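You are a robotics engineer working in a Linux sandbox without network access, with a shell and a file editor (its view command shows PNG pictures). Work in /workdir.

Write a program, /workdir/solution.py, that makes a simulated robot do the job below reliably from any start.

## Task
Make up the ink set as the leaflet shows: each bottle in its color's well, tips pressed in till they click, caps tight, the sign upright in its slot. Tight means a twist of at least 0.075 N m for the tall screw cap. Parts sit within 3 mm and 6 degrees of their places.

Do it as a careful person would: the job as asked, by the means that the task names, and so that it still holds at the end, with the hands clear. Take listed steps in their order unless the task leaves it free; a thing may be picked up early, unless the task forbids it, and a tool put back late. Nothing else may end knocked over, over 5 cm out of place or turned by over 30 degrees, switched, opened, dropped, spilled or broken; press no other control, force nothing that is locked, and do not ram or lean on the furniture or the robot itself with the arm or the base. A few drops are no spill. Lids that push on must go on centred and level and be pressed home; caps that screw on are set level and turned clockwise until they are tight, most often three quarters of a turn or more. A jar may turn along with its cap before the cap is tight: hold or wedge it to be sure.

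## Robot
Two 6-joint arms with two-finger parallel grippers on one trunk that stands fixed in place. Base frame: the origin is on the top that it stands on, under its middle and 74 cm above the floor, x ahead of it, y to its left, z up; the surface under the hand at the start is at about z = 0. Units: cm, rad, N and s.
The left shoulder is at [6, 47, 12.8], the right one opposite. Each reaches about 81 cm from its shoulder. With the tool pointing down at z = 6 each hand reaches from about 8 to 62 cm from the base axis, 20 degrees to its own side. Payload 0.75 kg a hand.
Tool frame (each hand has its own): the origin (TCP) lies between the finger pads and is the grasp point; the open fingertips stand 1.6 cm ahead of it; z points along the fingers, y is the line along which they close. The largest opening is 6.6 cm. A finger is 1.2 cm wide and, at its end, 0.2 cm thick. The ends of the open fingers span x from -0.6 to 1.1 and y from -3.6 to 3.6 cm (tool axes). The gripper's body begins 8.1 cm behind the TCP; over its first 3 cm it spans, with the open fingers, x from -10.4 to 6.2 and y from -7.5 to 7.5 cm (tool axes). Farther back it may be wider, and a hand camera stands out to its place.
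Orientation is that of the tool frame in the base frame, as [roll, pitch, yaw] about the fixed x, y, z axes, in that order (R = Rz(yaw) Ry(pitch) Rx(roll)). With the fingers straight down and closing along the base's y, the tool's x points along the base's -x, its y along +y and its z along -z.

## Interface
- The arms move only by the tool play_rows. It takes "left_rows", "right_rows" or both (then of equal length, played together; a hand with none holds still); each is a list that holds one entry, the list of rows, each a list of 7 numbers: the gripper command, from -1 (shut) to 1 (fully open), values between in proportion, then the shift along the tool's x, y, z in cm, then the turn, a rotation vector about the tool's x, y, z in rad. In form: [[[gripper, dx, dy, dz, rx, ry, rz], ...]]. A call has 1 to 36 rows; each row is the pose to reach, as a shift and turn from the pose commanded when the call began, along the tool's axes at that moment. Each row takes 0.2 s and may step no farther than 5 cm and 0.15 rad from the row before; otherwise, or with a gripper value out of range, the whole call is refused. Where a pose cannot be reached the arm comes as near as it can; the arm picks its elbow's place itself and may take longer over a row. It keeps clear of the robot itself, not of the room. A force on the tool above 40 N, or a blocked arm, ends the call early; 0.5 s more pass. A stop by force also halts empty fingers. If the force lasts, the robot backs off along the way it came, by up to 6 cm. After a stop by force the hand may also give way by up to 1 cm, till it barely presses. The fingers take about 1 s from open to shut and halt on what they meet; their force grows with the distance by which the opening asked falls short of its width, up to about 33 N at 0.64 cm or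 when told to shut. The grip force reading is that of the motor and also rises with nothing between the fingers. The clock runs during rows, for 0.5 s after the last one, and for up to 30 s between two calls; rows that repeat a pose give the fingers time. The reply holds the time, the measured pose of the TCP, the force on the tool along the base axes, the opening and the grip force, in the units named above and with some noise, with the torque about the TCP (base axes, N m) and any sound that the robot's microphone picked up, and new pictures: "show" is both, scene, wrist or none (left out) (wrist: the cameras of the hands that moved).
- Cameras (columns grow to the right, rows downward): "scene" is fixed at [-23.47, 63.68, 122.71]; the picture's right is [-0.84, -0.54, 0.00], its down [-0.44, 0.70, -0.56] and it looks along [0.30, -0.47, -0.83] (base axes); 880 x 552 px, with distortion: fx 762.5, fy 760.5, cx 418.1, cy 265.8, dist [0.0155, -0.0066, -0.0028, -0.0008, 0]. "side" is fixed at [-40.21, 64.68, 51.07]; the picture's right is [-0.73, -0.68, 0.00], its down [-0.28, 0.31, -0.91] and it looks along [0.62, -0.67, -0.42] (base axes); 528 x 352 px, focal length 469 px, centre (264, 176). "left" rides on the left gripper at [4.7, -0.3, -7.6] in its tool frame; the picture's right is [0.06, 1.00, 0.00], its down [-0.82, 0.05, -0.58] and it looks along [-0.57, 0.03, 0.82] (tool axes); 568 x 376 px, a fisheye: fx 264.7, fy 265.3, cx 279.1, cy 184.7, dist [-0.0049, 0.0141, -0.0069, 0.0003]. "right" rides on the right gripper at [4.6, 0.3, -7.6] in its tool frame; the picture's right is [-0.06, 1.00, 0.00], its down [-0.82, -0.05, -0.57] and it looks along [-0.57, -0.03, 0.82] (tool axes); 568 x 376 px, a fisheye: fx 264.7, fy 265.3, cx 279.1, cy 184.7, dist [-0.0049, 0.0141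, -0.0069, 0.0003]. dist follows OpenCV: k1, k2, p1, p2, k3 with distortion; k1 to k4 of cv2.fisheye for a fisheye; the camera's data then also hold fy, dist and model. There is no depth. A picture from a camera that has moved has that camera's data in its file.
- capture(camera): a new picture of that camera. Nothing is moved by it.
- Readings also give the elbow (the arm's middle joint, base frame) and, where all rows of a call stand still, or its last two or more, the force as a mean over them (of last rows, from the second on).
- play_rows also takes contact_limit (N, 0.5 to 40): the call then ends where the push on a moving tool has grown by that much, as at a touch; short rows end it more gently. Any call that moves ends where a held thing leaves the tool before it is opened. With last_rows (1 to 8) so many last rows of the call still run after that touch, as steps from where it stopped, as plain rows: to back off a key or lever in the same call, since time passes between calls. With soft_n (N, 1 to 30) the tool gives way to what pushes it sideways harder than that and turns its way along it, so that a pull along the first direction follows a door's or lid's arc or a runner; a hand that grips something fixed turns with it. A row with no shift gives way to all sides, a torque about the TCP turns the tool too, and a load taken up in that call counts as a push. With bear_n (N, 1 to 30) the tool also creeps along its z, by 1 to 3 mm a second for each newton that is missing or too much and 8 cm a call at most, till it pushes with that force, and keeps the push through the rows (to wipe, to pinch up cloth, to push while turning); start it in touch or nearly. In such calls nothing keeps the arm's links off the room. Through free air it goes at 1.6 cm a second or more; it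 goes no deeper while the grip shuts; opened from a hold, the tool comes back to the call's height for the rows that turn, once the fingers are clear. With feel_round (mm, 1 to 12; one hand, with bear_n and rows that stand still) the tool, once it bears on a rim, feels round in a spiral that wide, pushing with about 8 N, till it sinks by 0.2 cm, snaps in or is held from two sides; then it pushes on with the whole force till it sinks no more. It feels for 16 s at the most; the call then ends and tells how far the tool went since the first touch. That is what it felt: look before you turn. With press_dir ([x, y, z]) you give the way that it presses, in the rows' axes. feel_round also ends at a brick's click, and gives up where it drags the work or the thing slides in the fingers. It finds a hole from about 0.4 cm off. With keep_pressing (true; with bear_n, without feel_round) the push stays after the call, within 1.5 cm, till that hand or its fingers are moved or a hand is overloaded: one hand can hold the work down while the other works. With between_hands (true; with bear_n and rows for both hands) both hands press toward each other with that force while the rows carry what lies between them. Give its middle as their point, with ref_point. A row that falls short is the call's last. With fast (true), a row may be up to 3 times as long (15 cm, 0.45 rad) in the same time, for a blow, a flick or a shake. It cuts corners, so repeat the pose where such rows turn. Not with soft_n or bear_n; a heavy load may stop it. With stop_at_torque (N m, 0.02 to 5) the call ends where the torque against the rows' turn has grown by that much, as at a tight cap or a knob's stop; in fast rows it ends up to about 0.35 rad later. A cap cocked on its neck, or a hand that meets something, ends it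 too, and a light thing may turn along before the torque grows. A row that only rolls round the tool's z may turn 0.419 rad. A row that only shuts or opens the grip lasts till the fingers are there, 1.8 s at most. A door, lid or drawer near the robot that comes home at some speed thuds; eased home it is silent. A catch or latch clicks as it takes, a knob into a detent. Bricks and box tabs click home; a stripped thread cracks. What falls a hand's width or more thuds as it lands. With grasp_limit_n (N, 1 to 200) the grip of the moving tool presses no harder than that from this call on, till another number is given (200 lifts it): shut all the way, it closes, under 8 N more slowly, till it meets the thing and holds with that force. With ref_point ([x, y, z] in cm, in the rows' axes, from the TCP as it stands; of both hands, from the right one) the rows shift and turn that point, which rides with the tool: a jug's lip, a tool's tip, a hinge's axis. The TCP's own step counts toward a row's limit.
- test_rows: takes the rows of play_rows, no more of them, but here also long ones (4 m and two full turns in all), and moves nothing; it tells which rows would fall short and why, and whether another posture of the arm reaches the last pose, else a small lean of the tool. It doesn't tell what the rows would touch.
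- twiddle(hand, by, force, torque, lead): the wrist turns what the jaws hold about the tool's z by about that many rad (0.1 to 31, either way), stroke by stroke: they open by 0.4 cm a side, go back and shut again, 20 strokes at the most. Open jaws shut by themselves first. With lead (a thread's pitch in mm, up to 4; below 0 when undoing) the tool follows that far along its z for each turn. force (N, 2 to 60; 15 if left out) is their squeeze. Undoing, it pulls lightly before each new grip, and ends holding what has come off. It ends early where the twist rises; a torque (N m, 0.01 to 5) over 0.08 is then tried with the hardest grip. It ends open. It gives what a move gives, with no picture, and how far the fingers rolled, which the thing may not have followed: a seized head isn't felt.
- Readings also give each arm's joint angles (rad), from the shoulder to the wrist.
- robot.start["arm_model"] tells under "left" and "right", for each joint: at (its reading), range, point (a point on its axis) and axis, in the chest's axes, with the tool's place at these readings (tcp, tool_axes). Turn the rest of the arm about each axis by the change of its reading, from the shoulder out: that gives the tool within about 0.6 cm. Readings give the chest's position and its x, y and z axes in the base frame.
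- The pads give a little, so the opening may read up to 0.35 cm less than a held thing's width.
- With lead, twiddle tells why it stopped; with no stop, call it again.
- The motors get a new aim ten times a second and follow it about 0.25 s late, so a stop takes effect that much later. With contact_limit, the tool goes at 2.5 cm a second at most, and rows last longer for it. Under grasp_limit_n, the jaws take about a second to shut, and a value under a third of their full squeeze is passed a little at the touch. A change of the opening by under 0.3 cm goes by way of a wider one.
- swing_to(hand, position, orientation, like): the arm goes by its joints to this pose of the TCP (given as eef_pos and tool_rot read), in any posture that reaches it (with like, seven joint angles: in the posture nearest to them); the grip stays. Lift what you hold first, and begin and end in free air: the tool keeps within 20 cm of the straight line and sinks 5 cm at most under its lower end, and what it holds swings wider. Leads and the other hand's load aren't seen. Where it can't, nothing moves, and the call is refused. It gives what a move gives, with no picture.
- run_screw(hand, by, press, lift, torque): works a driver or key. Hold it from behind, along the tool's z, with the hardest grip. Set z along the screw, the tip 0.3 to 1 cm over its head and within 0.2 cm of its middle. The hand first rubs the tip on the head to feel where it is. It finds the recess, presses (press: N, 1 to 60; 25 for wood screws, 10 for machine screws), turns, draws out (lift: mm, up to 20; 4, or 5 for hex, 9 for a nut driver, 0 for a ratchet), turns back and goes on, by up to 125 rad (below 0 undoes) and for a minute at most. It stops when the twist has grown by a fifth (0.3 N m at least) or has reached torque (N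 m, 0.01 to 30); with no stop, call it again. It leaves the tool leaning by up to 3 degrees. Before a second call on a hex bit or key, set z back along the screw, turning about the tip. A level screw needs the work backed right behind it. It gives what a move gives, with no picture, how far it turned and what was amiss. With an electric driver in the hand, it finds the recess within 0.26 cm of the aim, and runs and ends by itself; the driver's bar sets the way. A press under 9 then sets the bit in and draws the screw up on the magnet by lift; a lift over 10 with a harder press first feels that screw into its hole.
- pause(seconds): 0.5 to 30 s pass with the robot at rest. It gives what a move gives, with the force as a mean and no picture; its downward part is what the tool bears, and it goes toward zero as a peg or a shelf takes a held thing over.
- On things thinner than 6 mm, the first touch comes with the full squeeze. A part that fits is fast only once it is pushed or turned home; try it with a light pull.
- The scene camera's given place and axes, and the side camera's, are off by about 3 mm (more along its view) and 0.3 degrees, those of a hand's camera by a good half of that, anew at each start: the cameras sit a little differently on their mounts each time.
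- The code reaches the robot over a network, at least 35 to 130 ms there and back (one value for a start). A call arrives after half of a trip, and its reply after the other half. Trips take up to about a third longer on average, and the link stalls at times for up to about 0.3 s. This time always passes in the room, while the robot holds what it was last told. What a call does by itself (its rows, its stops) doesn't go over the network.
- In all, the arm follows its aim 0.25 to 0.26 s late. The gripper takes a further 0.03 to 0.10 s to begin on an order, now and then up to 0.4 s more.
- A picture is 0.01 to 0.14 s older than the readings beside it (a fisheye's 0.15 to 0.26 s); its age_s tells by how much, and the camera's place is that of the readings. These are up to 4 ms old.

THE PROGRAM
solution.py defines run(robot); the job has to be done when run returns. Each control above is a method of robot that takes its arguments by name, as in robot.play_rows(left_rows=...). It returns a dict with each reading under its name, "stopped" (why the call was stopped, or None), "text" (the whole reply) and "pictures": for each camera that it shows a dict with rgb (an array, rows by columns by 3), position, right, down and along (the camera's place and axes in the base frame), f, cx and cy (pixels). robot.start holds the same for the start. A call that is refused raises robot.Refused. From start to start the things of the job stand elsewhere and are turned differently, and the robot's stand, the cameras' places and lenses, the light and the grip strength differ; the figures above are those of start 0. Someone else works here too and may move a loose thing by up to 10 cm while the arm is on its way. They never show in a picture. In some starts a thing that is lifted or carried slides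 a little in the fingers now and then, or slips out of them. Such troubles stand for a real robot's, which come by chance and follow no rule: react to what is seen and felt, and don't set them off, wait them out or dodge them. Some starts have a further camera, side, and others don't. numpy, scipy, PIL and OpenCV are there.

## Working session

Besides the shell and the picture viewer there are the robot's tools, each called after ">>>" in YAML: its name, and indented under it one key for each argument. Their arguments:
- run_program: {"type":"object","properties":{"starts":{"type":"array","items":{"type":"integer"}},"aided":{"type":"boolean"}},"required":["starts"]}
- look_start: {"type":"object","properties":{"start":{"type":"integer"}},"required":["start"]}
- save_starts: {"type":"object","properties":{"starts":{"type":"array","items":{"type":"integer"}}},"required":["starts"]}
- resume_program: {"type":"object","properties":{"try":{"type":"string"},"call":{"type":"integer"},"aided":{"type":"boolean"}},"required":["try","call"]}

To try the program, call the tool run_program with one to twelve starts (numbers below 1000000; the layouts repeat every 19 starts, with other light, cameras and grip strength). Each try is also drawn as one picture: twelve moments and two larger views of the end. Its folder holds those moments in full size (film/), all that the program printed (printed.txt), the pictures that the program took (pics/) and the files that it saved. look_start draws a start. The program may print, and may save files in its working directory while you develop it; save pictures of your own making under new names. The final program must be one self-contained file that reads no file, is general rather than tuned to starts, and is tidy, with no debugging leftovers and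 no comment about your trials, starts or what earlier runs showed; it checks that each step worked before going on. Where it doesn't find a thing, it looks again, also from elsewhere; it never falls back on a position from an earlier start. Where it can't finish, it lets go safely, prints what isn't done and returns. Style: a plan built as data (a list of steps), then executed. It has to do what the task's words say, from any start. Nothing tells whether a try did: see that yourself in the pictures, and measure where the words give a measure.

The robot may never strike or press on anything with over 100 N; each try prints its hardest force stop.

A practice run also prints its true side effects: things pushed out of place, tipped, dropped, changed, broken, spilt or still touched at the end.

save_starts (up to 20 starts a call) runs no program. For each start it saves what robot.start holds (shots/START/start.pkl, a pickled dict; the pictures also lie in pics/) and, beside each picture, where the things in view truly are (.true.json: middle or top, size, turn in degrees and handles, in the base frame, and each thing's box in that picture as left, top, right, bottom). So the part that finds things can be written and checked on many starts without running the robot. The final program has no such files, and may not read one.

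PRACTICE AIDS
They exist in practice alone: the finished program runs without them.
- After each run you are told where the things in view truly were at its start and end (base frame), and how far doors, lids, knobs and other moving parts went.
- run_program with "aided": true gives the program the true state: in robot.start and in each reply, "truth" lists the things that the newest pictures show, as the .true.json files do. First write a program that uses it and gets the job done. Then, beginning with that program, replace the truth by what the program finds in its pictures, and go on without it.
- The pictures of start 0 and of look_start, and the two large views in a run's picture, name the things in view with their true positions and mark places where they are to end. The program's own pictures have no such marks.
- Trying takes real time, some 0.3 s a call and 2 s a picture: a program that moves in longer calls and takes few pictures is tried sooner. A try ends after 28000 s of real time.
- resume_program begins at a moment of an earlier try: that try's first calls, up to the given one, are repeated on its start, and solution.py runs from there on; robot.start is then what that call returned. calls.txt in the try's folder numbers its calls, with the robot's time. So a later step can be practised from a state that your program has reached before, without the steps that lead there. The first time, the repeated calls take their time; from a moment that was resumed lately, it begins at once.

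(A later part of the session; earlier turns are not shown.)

```bash
cd /workdir/dev; cat src/p8_*.py
```

```text
# ---------------------------------------------------------------------------------------------
# Handling parts
# ---------------------------------------------------------------------------------------------

STROKE, THREAD = 5.0, 4 * np.pi  # how far a cap turns in one grip, and in all

# The spiral of offsets at which a part feels for its opening, with x toward the arm's foot.
FEELERS = np.array([0.04 * X + apply(turn(Z * 2.4 * count), 0.012 * count * X) for count in range(14)])


class Job(Bench):
    def __init__(self, robot):
        super().__init__(robot)
        self.taken_from = self.last_grip = None
        self.setbacks = []
        self.on_bottle = {}  # the tip and the cap that have been put on each bottle

    def lose(self, part, why):
        part.lost_at, part.pose, part.fitted = part.middle, None, False
        self.on_bottle = {key: other for key, other in self.on_bottle.items() if other is not part}
        raise Trouble(f"the {part.name} {why}")

    def confirm(self, part, views):
        """Check in fresh views that a part rests where it is thought to, and refine its pose.

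        Whether a tip or a cap still sits on its bottle is left for the fingers to tell.
        """
        others = self.solids(part)
        pose, score, weight = refined(views, part, part.pose, others, 0.12 if part.fitted else 0.6)
        TRACE("confirm", part.name, round(score, 2), round(weight), twist_between(part.pose, pose) * np.repeat([10, 57], 3), ERROR(part, inverse(self.board) @ pose), KEEP("confirm", part, views, part.pose, pose, others))
        is_absent = score < 0.4 * part.sure and weight > 4
        if not is_absent and (part.kind is not CAP or open_at_foot(views, pose, others) > -0.7):
            part.pose = pose
        elif part not in self.on_bottle.values():
            self.lose(part, "is not as it was")

    def found_at_goal(self, parts, goal):
        """One of these parts that went missing close to the goal, if it turns out to sit there."""
        for part in parts:
            if part.lost_at is not None and np.linalg.norm(part.lost_at[:2] - goal[:2, 3]) < 4:
                views = self.look_round(middle_of(part.kind, goal), Y)
                pose, score, weight = refined(views, part, goal, self.solids(), 0.12)
                TRACE("at goal", part.name, round(score, 2), round(weight), KEEP("goal", part, views, goal, pose, self.solids()))
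                if score > 0.7 * part.sure and weight > 8:
                    part.pose, part.lost_at, part.fitted = pose, None, True
                    return part
        return None

    def locate(self, parts):
        """Those of these like parts whose place is known, after looking again for any that have gone missing."""
        for part in parts:
            if part.pose is None and (part.lost_at is not None or all(other.pose is None for other in parts)):
                self.search([part], self.fixed_views(), part.lost_at)
                part.lost_at = None
        return [part for part in parts if part.pose is not None]

    def close_on(self, arm, part):
        arm.set_jaws(0)
        TRACE("closed", part.name, arm.opening)
        if not self.is_holding(arm, part):
            arm.set_jaws(jaws_for(part.kind))
            self.lose(part, "was not between the fingers")

    @staticmethod
    def is_holding(arm, part):
        return max(2 * part.kind.radius - 0.5, EMPTY) < arm.opening < 2 * part.kind.radius + 0.2

    def reach_round(self, arm, part, grip):
        """Bring the open fingers round a part, looking at it twice on the way."""
        arm.asked_opening = jaws_for(part.kind)
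        self.visit(arm, arm.lifted(arm.reach(part.pose @ grip), part.kind.height - part.kind.grip + 3))
        self.confirm(part, [self.look(arm)])
        arm.follow(arm.line_to(arm.swung(arm.reach(part.pose @ grip), 0.5), step=1.2))
        self.confirm(part, [self.look(arm)])
        arm.settle(part.pose @ grip, part.kind.pad, 0.11)

    def pick(self, part, move):
        arm, part.pose = move.arm, move.source
        TRACE("PICK", part.name, arm.side, "tilt", round(np.degrees(np.arctan2(move.grip[0, 2], -move.grip[2, 2]))), "cost", round(move.cost, 2), part.middle, "UL"[lean(part.pose) > 1], "->", move.target[:3, 3], "UL"[lean(move.target) > 1])
        self.last_grip = arm, arm.reach(move.source @ move.grip)
        self.reach_round(arm, part, move.grip)
        self.close_on(arm, part)
        pad = shift(*part.kind.pad)
        slip = twist_between(pad, inverse(arm.tool) @ part.pose @ move.grip @ pad)
        TRACE("slip", slip * np.repeat([10, 57], 3))
        arm.held = nudged(pad, slip * (1, 0, 1, 0, 1, 0)) @ inverse(move.grip @ pad)  # the fingers centre and align it
        arm.part, arm.gripped, self.taken_from = part, arm.held, inverse(self.board) @ part.pose
        arm.rise(5)

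    def check_hold(self, arm):
        """See whether the part is still held and how it sits.  Gives the shift from the tool as seen to as read."""
        views, part = [self.look(arm)], arm.part
        if not self.is_holding(arm, part):
            raise Trouble(f"the {part.name} has slipped")
        correction = arm.tool @ arm.mount @ inverse(views[0].pose)
        if part is self.sign:  # the hand that holds it sees only its edge
            views = self.look_at(part.middle, -X)
            self.go_home(self.other(arm))
        tool = inverse(correction) @ arm.tool
        stayed = fit_in_hand(views, part, tool @ arm.gripped, tool, self.solids(part))
        slid = slid_in_hand(views, part, tool @ arm.held, tool, self.solids(part))
        TRACE("inhand", part.name, *[(round(s.score, 2), str(twist_between(arm.gripped, inverse(tool) @ s.pose) * np.repeat([10, 57], 3))) for s in (stayed, slid)[:1 + (slid.score > stayed.score + 0.05)]], round(stayed.weight), ERROR(part, inverse(self.board) @ tool @ arm.gripped), ERROR(part, inverse(self.board) @ stayed.pose), KEEP("inhand", part, views, tool @ arm.gripped, stayed.pose, tool))
        has_slid = slid.score > stayed.score + (0.05 if part is self.sign else 0.2)
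        arm.held = inverse(tool) @ (slid if has_slid else stayed).pose
        has_slid and TRACE("SLID")
        return correction

    def lower(self, arm, target, depth, force, offset=np.zeros(3)):
        """Lower the held part to a pose that lies that deep within an opening.  Tells by how much it falls short."""
        def mouth():
            return raised(shift(*offset) @ target, depth + 0.2) @ inverse(arm.held)

        if np.linalg.norm(twist_between(arm.tool, mouth())[:3]) > 3:
            self.travel(arm, arm.lifted(arm.reach(mouth()), 4))
            self.check_hold(arm)
        arm.follow(arm.line_to(arm.swung(arm.reach(mouth()), 1.4), step=1.0))
        correction = self.check_hold(arm)
        arm.settle(correction @ mouth(), arm.held[:3, 3], arm.part.kind.play if depth else 0.3)
        arm.push(arm.held[:3, 3], depth + 0.6, force)
        TRACE("LOWERED", arm.part.name, offset, twist_between(target, inverse(correction) @ arm.tool @ arm.held) * np.repeat([10, 57], 3))
        if not self.is_holding(arm, arm.part):
            raise Trouble(f"the {arm.part.name} has slipped")
        short = (inverse(correction) @ arm.tool @ arm.held)[2, 3] - target[2, 3]
        arm.relax()
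        return short

    def insert(self, arm, target, force, close_enough):
        """Put the held part into its place, feeling round if it catches."""
        toward_foot = turn(Z * heading(arm.place - target[:3, 3]))
        for offset in apply(toward_foot, FEELERS):
            if self.lower(arm, target, arm.part.kind.depth, force, offset) < close_enough:
                return
        raise Trouble(f"the {arm.part.name} does not go in")

    def let_go(self, arm, part, pose, fitted=False):
        arm.set_jaws(jaws_for(part.kind))
        arm.part, part.pose, part.fitted, self.last_grip = None, pose, fitted, None
        arm.rise(part.kind.height - part.kind.grip + 3)

    def set_down(self, arm, pose):
        if arm.part is self.sign:
            self.insert(arm, pose, 3, 0.45)
        else:
            self.lower(arm, pose, 0, 3)
        self.let_go(arm, arm.part, pose)

    def fetch(self, part, goal):
        """Take up a part in a grip that fits its goal, if need be by way of free spots on the table."""
        for _ in range(4):
            planner = GripPlanner(self.arms, part.kind, self.solids(part), self.setbacks)
            move, direct = planner.first_move(part.pose, goal, [] if part.kind is SIGN else self.free_spots(part))
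            self.pick(part, move)
            if direct:
                return move.arm, move.target
            self.set_down(move.arm, move.target)
        raise Trouble(f"the {part.name} cannot be brought to its place")

    def set_aside(self, part):
        """Stand a part on a free spot.  Tells whether it could be gripped."""
        for spot in self.free_spots(part)[:3]:
            with contextlib.suppress(NoGrip):
                self.set_down(*self.fetch(part, standing(*spot)))
                return True
        return False

    def fetch_any(self, parts, goal):
        """Take up the leftmost spare one of these parts that can be brought to the goal, making room if need be."""
        spare = sorted(self.locate([part for part in parts if not part.fitted]), key=lambda part: -part.middle[1])
        if not spare:
            raise Missing(f"no {parts[0].name} is to be found")
        for part in spare:
            with contextlib.suppress(NoGrip):
                return self.fetch(part, goal)
        gaps = {other: np.linalg.norm(other.middle - spare[0].middle) for other in self.loose_parts()}
        neighbours = [other for other in sorted(gaps, key=gaps.get) if gaps[other] < 8 and other not in spare]
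        if any(self.set_aside(other) for other in neighbours):
            raise Trouble(f"the {spare[0].name} was hemmed in")
        self.lose(spare[0], "cannot be gripped as it seems to lie")

    def recover(self, trouble):
        """After trouble: put back what is still held, note what is gone, and lift the hands clear."""
        if self.last_grip:
            self.setbacks.append(Setback(*self.last_grip, np.inf if isinstance(trouble, NoWay) else 2))
            self.last_grip = None
        for arm in self.arms:
            arm.relax()
            if arm.part:
                with contextlib.suppress(Trouble):
                    if arm.opening > EMPTY:
                        arm.rise(3)
                        self.set_down(arm, self.board @ self.taken_from)
            if arm.part:
                part, arm.part = arm.part, None
                part.lost_at, part.pose = np.r_[arm.tool[:2, 3], floor_height(arm.tool[:2, 3]) + 1], None
                arm.set_jaws(jaws_for(part.kind))
            if arm.asked_opening == 0:
                arm.set_jaws(arm.opening + 1.5)
            if arm.tool[2, 3] < 16 and arm_room(arm, arm.lifted(arm.q, 5)) > 0:
                arm.rise(5)

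    # The steps of the job

    def clear_corners(self):
        """Move parts out to free spots if no hand would get at them once the wells are full."""
        solids = self.fixed + FULL_WELLS + moved(self.sign.pose, SIGN.solids)
        for part in self.loose_parts():
            if not GripPlanner(self.arms, part.kind, solids, []).can_grip(part.pose):
                self.set_aside(part)

    def seat_bottle(self, colour):
        bottle, goal = self.bottles[colour], shift(*COLOURS[colour].well, TRAY_Z)
        if bottle.fitted or self.found_at_goal([bottle], goal):
            return
        arm, target = self.fetch_any([bottle], goal)
        self.insert(arm, target, 4, 0.6)
        self.let_go(arm, bottle, target, fitted=True)
        self.confirm(bottle, [self.look(arm)])

    def press_tip_in(self, colour):
        goal = raised(self.bottles[colour].pose, TIP_HOME)
        tip = self.on_bottle.get((colour, "tip")) or self.found_at_goal(self.tips, raised(goal, 0.3))
        clicks = sum(arm.clicks for arm in self.arms)
        if tip:  # it is in the neck already, so the fingertips can bear on its shoulder
            self.on_bottle[colour, "tip"] = tip
            arm, tip.pose, grip = self.grip_from_above(tip, raised(grip_pose(TIP, 0), 1.3))
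            self.reach_round(arm, tip, grip)
            arm.set_jaws(0)
            arm.push(TIP.pad, 1.2, 22)
            arm.relax()
        else:
            arm, target = self.fetch_any(self.tips, goal)
            tip = arm.part
            self.insert(arm, target, 16, 0.45)
            self.on_bottle[colour, "tip"] = tip
        clicked = sum(arm.clicks for arm in self.arms) > clicks
        self.let_go(arm, tip, goal if clicked else raised(goal, 0.3), fitted=True)
        if not clicked:
            raise Trouble("the tip has not clicked")

    def put_cap_on(self, colour):
        goal = raised(self.bottles[colour].pose, CAP_LOOSE)
        cap = self.found_at_goal(self.caps, goal)
        if cap:
            self.on_bottle[colour, "cap"] = cap
            return
        arm, target = self.fetch_any(self.caps, goal)
        self.insert(arm, target, 8, 0.4)
        self.on_bottle[colour, "cap"], arm.part.turned = arm.part, 0.0
        self.let_go(arm, arm.part, target, fitted=True)

    def grip_from_above(self, part, grip):
        """The nearer arm, a spin of the part's pose, and a grip that is as upright as that arm's reach allows."""
        arm = min(self.arms, key=lambda arm: np.linalg.norm(arm.place - part.middle))
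        pose = shift(*part.pose[:3, 3]) @ turn(Z * heading(part.middle - arm.place))
        for tilt in np.arange(0, 0.15, 0.01):
            leaning = grip @ shift(z=1) @ turn(Y * -tilt) @ shift(z=-1)
            if arm.joints_for(pose @ leaning, 0.13) is not None:
                TRACE("above", arm.side, tilt, arm.joints_for(pose @ leaning))
                return arm, pose, leaning
        raise Trouble(f"no hand reaches the {part.name} from above")

    def screw_cap_on(self, colour):
        if (colour, "cap") not in self.on_bottle:
            self.put_cap_on(colour)
        cap = self.on_bottle[colour, "cap"]
        arm, cap.pose, grip = self.grip_from_above(cap, shift(z=3.1) @ pointing_down(0, 0))
        grip = grip @ turn(Z * -STROKE / 2)
        self.reach_round(arm, cap, grip)
        wound_back = arm.q
        while True:
            self.close_on(arm, cap)
            tight, angle = self.twist(arm)
            cap.turned += angle
            cap.pose[2, 3] = TRAY_Z + np.interp(cap.turned, (0, THREAD), (CAP_LOOSE, CAP_TIGHT))
            TRACE("TWISTED", tight, round(cap.turned, 2), arm.tool[:3, 3])
            arm.relax()
            arm.set_jaws(jaws_for(CAP))
            if tight or cap.turned > 2 * THREAD:
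                break
            arm.follow([arm.q + JOINT[ROLL] * (wound_back - arm.q)])
            arm.settle(cap.pose @ grip, CAP.pad, 0.12, leeway=0.3)
        arm.rise(5)
        if not tight or cap.turned < THREAD / 2:
            raise Trouble("the cap does not screw down")

    def twist(self, arm):
        """Turn the gripped cap clockwise by one stroke.  Tells whether it came tight, and how far it went."""
        start, clockwise, stops = arm.q, JOINT[ROLL] * arm.sign, 0
        arm.play(arm.aims_for([arm.swung(arm.q, -0.3)]))
        while stops < 2 and (arm.q - start) @ clockwise < STROKE - 0.25 * (not stops):
            left = STROKE - (arm.q - start) @ clockwise
            angles = np.arange(1, 7) * 0.025 if stops else np.arange(0.15, left, 0.15)
            free = arm.play([arm.aim + clockwise * angle for angle in angles], stop_at_torque=0.12)
            stops = 0 if free else stops + 1
            TRACE("  twist", free, round((arm.q - start) @ clockwise, 3), round((arm.aim - arm.q) @ clockwise, 3), arm.reply[arm.side + "_wrist_torque"], arm.reply[arm.side + "_wrist_force"], arm.tool[:3, 3], arm.opening)
        return stops == 2, (arm.q - start) @ clockwise

    def find_sign(self):
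        """Look at the holder and the slot from more and more sides, until the sign shows in one of them."""
        sign, views, places = self.sign, [], (self.board @ SIGN_IN_HOLDER, SIGN_IN_SLOT)
        for sides in ((-X - Y, Y - X), (-X, Z - X), (-Y, Y)):
            views += [view for side in sides for view in self.look_at(middle_of(SIGN, SIGN_IN_HOLDER), side)]
            best = max((refined(views, sign, pose, self.solids(sign)) for pose in places), key=lambda one: one.score)
            TRACE("sign", round(best.score, 2), round(best.weight), ERROR(sign, inverse(self.board) @ best.pose))
            if best.score > 0.4 * sign.sure:
                sign.pose = best.pose
                return sign
        raise Missing("the sign is not to be found")

    def stand_sign(self):
        """Put the sign into its slot and slide it up to one wall, so that it cannot topple through the play."""
        sign = self.find_sign()
        arm, target = self.fetch(sign, nudged(SIGN_IN_SLOT, np.r_[0, 0, 0, -0.008 * Y]))
        self.insert(arm, target, 3, 0.45)
        arm.nudge(SIGN.pad, X * (SLOT_X + 0.3 - apply(arm.tool, SIGN.pad)[0]))
        self.let_go(arm, sign, target, fitted=True)
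        self.confirm(sign, self.look_at(sign.middle, arm.sign * Y - X))
        TRACE("RESULT", arm.side, round(np.degrees(sign.pose[0, 2]), 2), (sign.middle - middle_of(SIGN, SIGN_IN_SLOT)) * 10)
        if lean(sign.pose) > 0.04:
            raise Trouble("the sign leans")

    def clear_hands(self):
        for arm in self.arms:
            self.go_home(arm)
```

```bash
cd /workdir/dev; cat src/p7_*.py; cat src/p2_*.py
```

```text
# ---------------------------------------------------------------------------------------------
# The bench: what stands where, getting about, looking and searching
# ---------------------------------------------------------------------------------------------

# Poses (place, facing, tilt) of the right hand, mirrored for the left: over the tray for calibrating,
# and in the robot's base frame for a first survey of the table.
CALIBRATION_POSES = [((-5, -8, 19), 1.0, 0), ((-5, -3, 17), -0.2, 0.1), ((-2, -10, 18), 2.2, 0.35)]
SURVEY_POSES = [((22, -28, 19), 2.9, 0), ((13, -27, 19), -0.2, 0), ((33, -30, 19), -0.1, 0), ((44, -38, 19), 1.4, 0)]

# Places in the tool frame at which the hand's camera has a good view of a thing.
STAND_OFFS = [(0, 0, 11), (0, 0, 14), (0, 0, 18), (-9, 0, 12), (-15, 0, 12)]

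# How far the tray may slide and turn on the board between two looks.
TRAY_SLIP = np.array([0.15, 0.15, 0.012])

# Heights to which a hand may rise at the start and at the end of its way, lowest first.
LIFTS = sorted(itertools.product((0, 3, 6, 10, 15), repeat=2), key=sum)


class Bench:
    def __init__(self, robot):
        self.robot = robot
        self.arms = [Arm(robot, "left"), Arm(robot, "right")]
        self.base, self.board, self.fixed = np.eye(4), np.eye(4), []
        self.bottles = {name: Part(f"{name} bottle", BOTTLE, bottle_edges(colour), bottle_contrast(colour), 0.4)
                        for name, colour in COLOURS.items()}
        self.tips = [Part("tip", TIP, tip_edges, tip_contrast, 0.43) for _ in COLOURS]
        self.caps = [Part("cap", CAP, cap_edges, cap_contrast, 0.66) for _ in COLOURS]
        self.sign = Part("sign", SIGN, sign_edges, cap_contrast, 0.5)
        self.parts = [*self.bottles.values(), *self.caps, *self.tips, self.sign]

    def solids(self, *left_out):
        parts = [part for part in self.parts if part.pose is not None and part not in left_out]
        return self.fixed + [solid for part in parts for solid in moved(part.pose, part.kind.solids)]

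    def loose_parts(self):
        return [part for part in self.parts if part.pose is not None and not part.fitted and part is not self.sign]

    def other(self, arm):
        return self.arms[arm is self.arms[0]]

    def table_cells(self, step):
        """Spots on the table that a hand can reach."""
        cells = flat_grid(60, 60, step)
        own = apply(inverse(self.base), cells)
        reach = np.min([np.linalg.norm(own[:, :2] - arm.shoulder[:2], axis=1) for arm in self.arms], axis=0)
        return clear_of(self.fixed, cells[(own[:, 0] > -2) & (np.abs(own[:, 1]) < 53) & (reach < 66), :2], 0.35)

    def free_spots(self, part):
        """Level spots with room around them, on which a part can be set down."""
        cells = clear_of(self.solids(part), self.table_cells(2), 4.5)
        around = floor_height(cells[:, None] + circle(4.5, 0, 8)[:, :2])
        ahead = apply(inverse(self.base), np.c_[cells, around[:, 0]])[:, 0]
        cells = cells[(np.ptp(around, axis=1) == 0) & (ahead > 12)]
        points = np.c_[cells, floor_height(cells) + 1]
        room = Obstacles(self.solids(part)).distances(points).min(0)
        reach = np.array([np.linalg.norm(points - arm.place, axis=1) for arm in self.arms])
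        scores = np.minimum(room, 8) - 0.1 * np.linalg.norm(points - part.middle, axis=1) + 2 * (reach.max(0) < 56)
        scores -= 0.3 * np.maximum(np.abs(reach.min(0) - 40) - 8, 0)
        return [spot for spot, _ in itertools.islice(peaks(scores + 100, cells, 9, 0), 10)]

    # Getting about

    def travel(self, arm, goal):
        """Take a hand to these joint readings by the lowest way that is clear of everything."""
        other = self.other(arm)
        obstacles = Obstacles(FLOORS + self.solids(arm.part) + other.limbs() + other.hand())
        openings = [arm.opening] if arm.part else [arm.opening, arm.asked_opening]
        clouds = [HAND_POINTS, np.vstack([points for gap in openings for points in both_fingers(FINGER_POINTS, gap)])]
        if arm.part:
            clouds += [apply(arm.held @ solid.pose, skin(-solid.half, solid.half)) for solid in arm.part.kind.solids]

        def room(q):
            tool = arm.tool_at(q)
            return min(arm_room(arm, q), *(obstacles.clearance(apply(tool, cloud)) for cloud in clouds))

        def way(start, end, needed):
            for up, down in LIFTS:
                corners = [start, *[arm.lifted(start, up)][:up], *[arm.lifted(end, down)][:down], end]
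                path = [q for here, there in zip(corners, corners[1:]) for q in arm.line_to(there, here)]
                if all(room(q) > needed for q in path):
                    TRACE("travel", arm.side, up, down, round(needed, 1), end)
                    return path
            return []

        margins = min(room(arm.q), room(goal), 2.2) - np.array([0.3, 1.2] if goal is HOME else [0.3])
        postures = arm.lifted(goal, 6), arm.lifted(arm.q, 6), HOME
        detours = [[np.where(JOINT[WAIST], waist, q)] for waist in (0.9, 0.1, 1.4) for q in postures]
        for margin, stops in itertools.product(margins, [[], *detours]):
            legs = [way(start, end, margin) for start, end in zip((arm.q, *stops), (*stops, goal))]
            if all(legs):
                return arm.follow([q for leg in legs for q in leg])
        raise NoWay(f"the {arm.side} hand has no clear way")

    def go_home(self, arm):
        if np.abs(arm.q - HOME).max() > 0.1 and not arm.part:
            self.travel(arm, HOME)

    def visit(self, arm, goal):
        self.go_home(self.other(arm))
        self.travel(arm, goal)

    # Looking

    def look(self, arm):
        arm.play([arm.aim], show="wrist")
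        if arm.side not in arm.reply["pictures"]:
            raise Trouble(f"the {arm.side} camera gave no picture")
        if arm.part:
            arm.part.pose = arm.tool @ arm.held
        other = self.other(arm)
        other.note(arm.reply)
        at_work = floor_height(arm.tool[:2, 3]) == TRAY_Z and (arm.part or any(part.fitted for part in self.parts))
        slip = TRAY_SLIP * (X if arm.part is self.sign else 1)  # over the slot, neither end of the tray is in sight
        view, tray = arm.view(arm.reply["pictures"][arm.side], arm.limbs() + other.limbs() + other.hand(), self.board,
                              self.solids()[len(STATION):], slip if at_work else 0)
        self.follow_tray(tray, view)
        return view

    def follow_tray(self, tray, view):
        """The world frame goes with the tray, so when that has slid, everything else shifts the other way."""
        back = inverse(tray)
        self.base, self.board, view.pose = back @ self.base, back @ self.board, back @ view.pose
        for arm in self.arms:
            arm.base = self.base
        for part in self.parts:
            if part.pose is not None and not part.fitted:
                part.pose = back @ part.pose
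        abs(tray[0, 3]) > 1e-6 and TRACE("  tray", tray[:2, 3] * 10, "sum", -self.board[:2, 3] * 10, round(-57 * heading(self.board[:, 0]), 2))

    def look_at(self, point, side):
        """Have a free hand look closely at a point, as nearly from this side as can be.  Gives one view or none."""
        choices = []
        for arm, facing, tilt, place in itertools.product(self.arms, ANY_TURN, (0, 0.25, 0.5, 0.75), STAND_OFFS):
            tool = shift(*point) @ pointing_down(facing, tilt) @ inverse(shift(*place))
            q = arm.joints_for(tool, 0.1) if tool[2, 3] > 10.3 and not arm.part else None
            if q is not None:
                sight = apply(tool, arm.mount[:3, 3]) - point
                cost = 0.05 * np.linalg.norm(sight) + 0.03 * np.abs(q - arm.q).sum() - unit(sight) @ side
                choices.append((cost, arm, q))
        solids = self.solids() + [solid for arm in self.arms if arm.part for solid in arm.limbs() + arm.hand()]
        blockers = Obstacles([solid for solid in solids if Obstacles([solid]).clearance(point[None]) > 0.2])
        obstacles, hand = Obstacles(FLOORS + solids), np.vstack([HAND_POINTS, *both_fingers(FINGER_POINTS, WIDEST)])
        for _, arm, q in sorted(choices, key=lambda choice: choice[0]):
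            tool = arm.tool_at(q)
            if (not blockers.hide(apply(tool, arm.mount[:3, 3]), point[None])[0]
                    and obstacles.clearance(apply(tool, hand)) > 2.2 and arm_room(arm, q) > 2):
                with contextlib.suppress(NoWay):
                    arm.asked_opening = WIDEST
                    self.visit(arm, q)
                    return [self.look(arm)]
        return []

    def look_round(self, point, side):
        return self.look_at(point, side) + self.look_at(point, -side)

    def room_pictures(self):
        for name in ("scene", "side"):
            if name in self.robot.start["pictures"]:
                yield self.robot.capture(camera=name)["pictures"][name]

    def fixed_views(self):
        """Views of the room's cameras, with the arms out of the way."""
        for arm in self.arms:
            self.go_home(arm)
        robot = [solid for arm in self.arms for solid in arm.limbs() + arm.hand()]
        views = []
        for picture in self.room_pictures():
            view = View(picture, self.base @ camera_pose(picture), np.ones(3), robot)
            view.whiten()
            spread = np.diag([0.8, 0.8, 0.5, 0.006, 0.006, 0.01])
            place_view(view, self.board, np.zeros(3), spread, self.solids()[len(STATION):])
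            views.append(view)
        return views

    def find_station(self):
        """Find the tray by its coloured wells: in the room's cameras, or else in those of the hands."""
        for arm in self.arms:
            arm.follow(arm.line_to(HOME))
        guesses = np.array([shift(32 + x, y) @ turn(Z * yaw) for x, y, _ in flat_grid(16, 16, 0.8)
                            for yaw in np.linspace(-0.3, 0.3, 7)])
        hand_pictures = [self.robot.start["pictures"][arm.side] for arm in self.arms]
        for picture in itertools.chain(self.room_pictures(), hand_pictures):
            view = View(picture, camera_pose(picture), np.ones(3))
            view.pose = inverse(best_well_match(view, guesses)[0]) @ view.pose
            fit, _ = place_view(view, self.board, np.zeros(3), np.diag([0.8, 0.8, 0.3, 0.005, 0.005, 0.05]))
            TRACE("station", (camera_pose(picture) @ inverse(view.pose))[:3, 3], fit.share)
            if fit.share > 0.3:
                break
        else:
            raise Trouble("the tray is not to be seen")
        tray = levelled(camera_pose(picture) @ inverse(view.pose))
        self.base = inverse(shift(*tray[:3, 3]) if view.fisheye else tray)  # a hand's own heading is not known yet
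        for arm in self.arms:
            arm.base = self.base
        feet = [solid for arm in self.arms for solid in arm.foot()]
        self.fixed = STATION + FIXTURES + WALLS + moved(self.base, MAST) + feet
        self.sign.pose = SIGN_IN_HOLDER

    def survey(self):
        """Calibrate both arms on the tray, and look the table over."""
        views = []
        for arm in self.arms:
            arm.calibrate_mount(self.robot.start["pictures"][arm.side])
            for frame, poses in ((np.eye(4), CALIBRATION_POSES), (self.base, SURVEY_POSES)):
                for (x, y, z), facing, tilt in poses:
                    q = arm.joints_for(frame @ shift(x, y * arm.sign, z) @ pointing_down(facing * arm.sign, tilt))
                    if q is not None and arm_room(arm, q) > 2:
                        with contextlib.suppress(Trouble):
                            self.visit(arm, q)
                            views.append(self.look(arm))
        views += self.fixed_views()
        for _, alike in itertools.groupby([part for part in self.parts if part.pose is None], lambda part: part.name):
            self.search(list(alike), views)

    def search(self, parts, views, near=None):
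        """Find these like parts, taking more views until they show: of doubtful spots, then of those least seen."""
        part, missing, visited = parts[0], list(parts), []
        for attempt in range(14):
            cells, rough = self.table_cells(0.4), self.table_cells(2)
            if near is not None:
                radius = 12 + attempt ** 2 / 2
                cells, rough = (grid[np.linalg.norm(grid - near[:2], axis=1) < radius] for grid in (cells, rough))
            doubts = []
            for pose, score, weight in sightings(views, part, cells, self.solids(), len(missing) + 3 + attempt):
                middle = middle_of(part.kind, pose)
                taken = Obstacles(self.solids()).clearance(middle[None]) < 0.6 * part.kind.radius
                if taken or len(doubts) == len(missing):
                    continue
                inspected = any(np.linalg.norm(middle - spot) < 3 for spot in visited)
                TRACE("sighting", part.name, middle, "LU"[int(is_upright(pose))], inspected, round(score, 2), round(weight), ERROR(part, pose))
                if weight > 16 and (score > 0.85 * part.sure if inspected else score > part.sure and is_upright(pose)):
                    missing.pop().pose = pose
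                elif score > 0.55 * part.sure and not inspected:
                    doubts.append((middle, X if abs(pose[2, 2]) > 0.5 else pose[:3, 2]))
            if not missing:
                return
            for spot, side in doubts or [(self.least_seen(clear_of(self.solids(), rough, 0.35), views, visited), X)]:
                TRACE("search", part.name, len(missing), spot, len(doubts))
                visited.append(spot)
                views += self.look_round(spot, side)

    def least_seen(self, cells, views, visited):
        points = np.c_[cells, floor_height(cells) + 1]
        cover = sum(view.sees(points, view.blockers(self.solids())) * (view.scale(points) / 12) ** 2 for view in views)
        cover = cover + sum(np.linalg.norm(points - old, axis=1) < 6 for old in visited)
        near = np.linalg.norm(cells[:, None] - cells, axis=-1) < 6
        return points[(near @ (np.exp(-cover) * np.ones(len(cells)))).argmax()]


# ---------------------------------------------------------------------------------------------
# The station and the parts
# ---------------------------------------------------------------------------------------------

Colour = namedtuple("Colour", "hue width well")
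COLOURS = {
    "red": Colour(356, 14, (-3.4, 7.0)),
    "orange": Colour(22, 10, (-3.4, 0.0)),
    "yellow": Colour(52, 11, (-3.4, -7.0)),
    "green": Colour(130, 35, (3.4, 7.0)),
    "blue": Colour(222, 18, (3.4, 0.0)),
    "purple": Colour(268, 24, (3.4, -7.0)),
}
BOARD_Z, TRAY_Z, WELL_Z = 1.2, 3.22, 4.78
BOARD = np.array([[-16.33, -31.43], [17.5, 31.43]])
TRAY = np.array([[-7.3, -10.66], [8.65, 10.66]])
WELL_OUTSIDE, WELL_INSIDE = 1.85, 1.5
SLOT_X, SLOT_Z, HOLDER_X = 7.55, 4.3, 14.6
LEAFLET = shift(19.2) @ turn(Y * np.radians(30))

FLOORS = [block((-200, -200, -9), (200, 200, 0)), block((*BOARD[0], -9), (*BOARD[1], BOARD_Z))]
STATION = [block((*TRAY[0], 0), (*TRAY[1], TRAY_Z))]
STATION += [block((-WELL_OUTSIDE,) * 3, (WELL_OUTSIDE, WELL_OUTSIDE, WELL_Z), shift(*colour.well))
            for colour in COLOURS.values()]
FIXTURES = [block((-0.6, -4.5, 0), (0.6, 4.5, SLOT_Z), shift(SLOT_X)),
            block((-0.9, -4.8, 0), (0.9, 4.8, 2.4), shift(HOLDER_X)),
            block((0, -21, 0), (0.6, 21, 30), LEAFLET),
            block((19.2, -21, 0), (35, 21, 0.2))]
FIXTURES += [post(1.0, 0, 2.0, shift(x, y)) for x in (-5.0, -11.0) for y in (-16.1, -22.1, -28.1)]
FULL_WELLS = [post(1.7, 0, 13, shift(*colour.well)) for colour in COLOURS.values()]
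WALLS = [block((36, -200, 0), (200, 200, 200)), block((-200, -200, 0), (200, -68, 200))]

# The robot's own mast, in its base frame.
MAST = [post(5.2, 0, 4.5), post(4.2, 4.5, 10), rod((-1, 0, 9), (-11, 0, 40), 3), post(11, 36, 70, shift(-8))]

# A kind of part: its height and half its width, the height at which it is gripped and by which point of
# the pads, how far it sinks into its place and with how much play, the turns about its axis that leave it
# the same, the outline (radius, z) of what is round about it, and the solids that stand for it as an obstacle.
Kind = namedtuple("Kind", "name height radius grip pad depth play spins profile solids")
QUARTER_TURNS, ANY_TURN = np.arange(4) * np.pi / 2, np.arange(16) * np.pi / 8
BOTTLE = Kind("bottle", 6.2, 1.4, 3.1, (0.3, 0, 0.9), WELL_Z - TRAY_Z, 0.06, QUARTER_TURNS,
              [(0, 4.9), (0.86, 4.9), (0.86, 6.2), (0, 6.2)],
              [block((-1.6, -1.6, 0), (1.6, 1.6, 1.7)), block((-1.4, -1.4, 1.7), (1.4, 1.4, 4.5)), post(0.9, 4.5, 6.2)])
TIP = Kind("tip", 3.2, 0.75, 1.22, (0.35, 0, 1.35), 0.7, 0.06, ANY_TURN,
           [(0, 0), (0.55, 0), (0.55, 0.7), (0.75, 0.7), (0.75, 1.6), (0.3, 2.0), (0.18, 3.2), (0, 3.2)],
           [post(0.75, 0, 2.0), post(0.4, 2.0, 3.2)])
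CAP = Kind("cap", 4.2, 1.25, 2.3, (0.3, 0, 0.9), 0.7, 0.06, ANY_TURN,
           [(0, 0), (1.2, 0), (1.24, 2.0), (1.19, 4.1), (1.1, 4.2), (0, 4.2)], [post(1.25, 0, 4.2)])
SIGN = Kind("sign", 12.5, 0.15, 10.7, (0.3, 0, 0.9), SLOT_Z - TRAY_Z, 0.035, [0.0], [],
            [block((-4, -0.15, 0), (4, 0.15, 12.5))])

# Heights over a bottle's foot of a tip that is home, and of a cap that is loose and tight.
TIP_HOME, CAP_LOOSE, CAP_TIGHT = 5.5, 5.5, 5.0
SIGN_IN_HOLDER = shift(HOLDER_X, 0, BOARD_Z) @ turn(Z * np.pi / 2)
SIGN_IN_SLOT = shift(SLOT_X, 0, TRAY_Z) @ turn(Z * np.pi / 2)


def floor_height(points):
    """Height of the table, the board or the tray under these points."""
    flat = np.asarray(points)[..., :2]
    on_board, on_tray = (((flat > low) & (flat < high)).all(-1) for low, high in (BOARD, TRAY))
    return np.where(on_tray, TRAY_Z, on_board * BOARD_Z)


def standing(x, y, yaw=0.0):
    return shift(x, y, floor_height((x, y))) @ turn(Z * yaw)


def lying(kind, x, y, yaw):
    return standing(x, y, yaw) @ shift(-kind.height / 2, 0, kind.radius) @ turn(Y * np.pi / 2)
```

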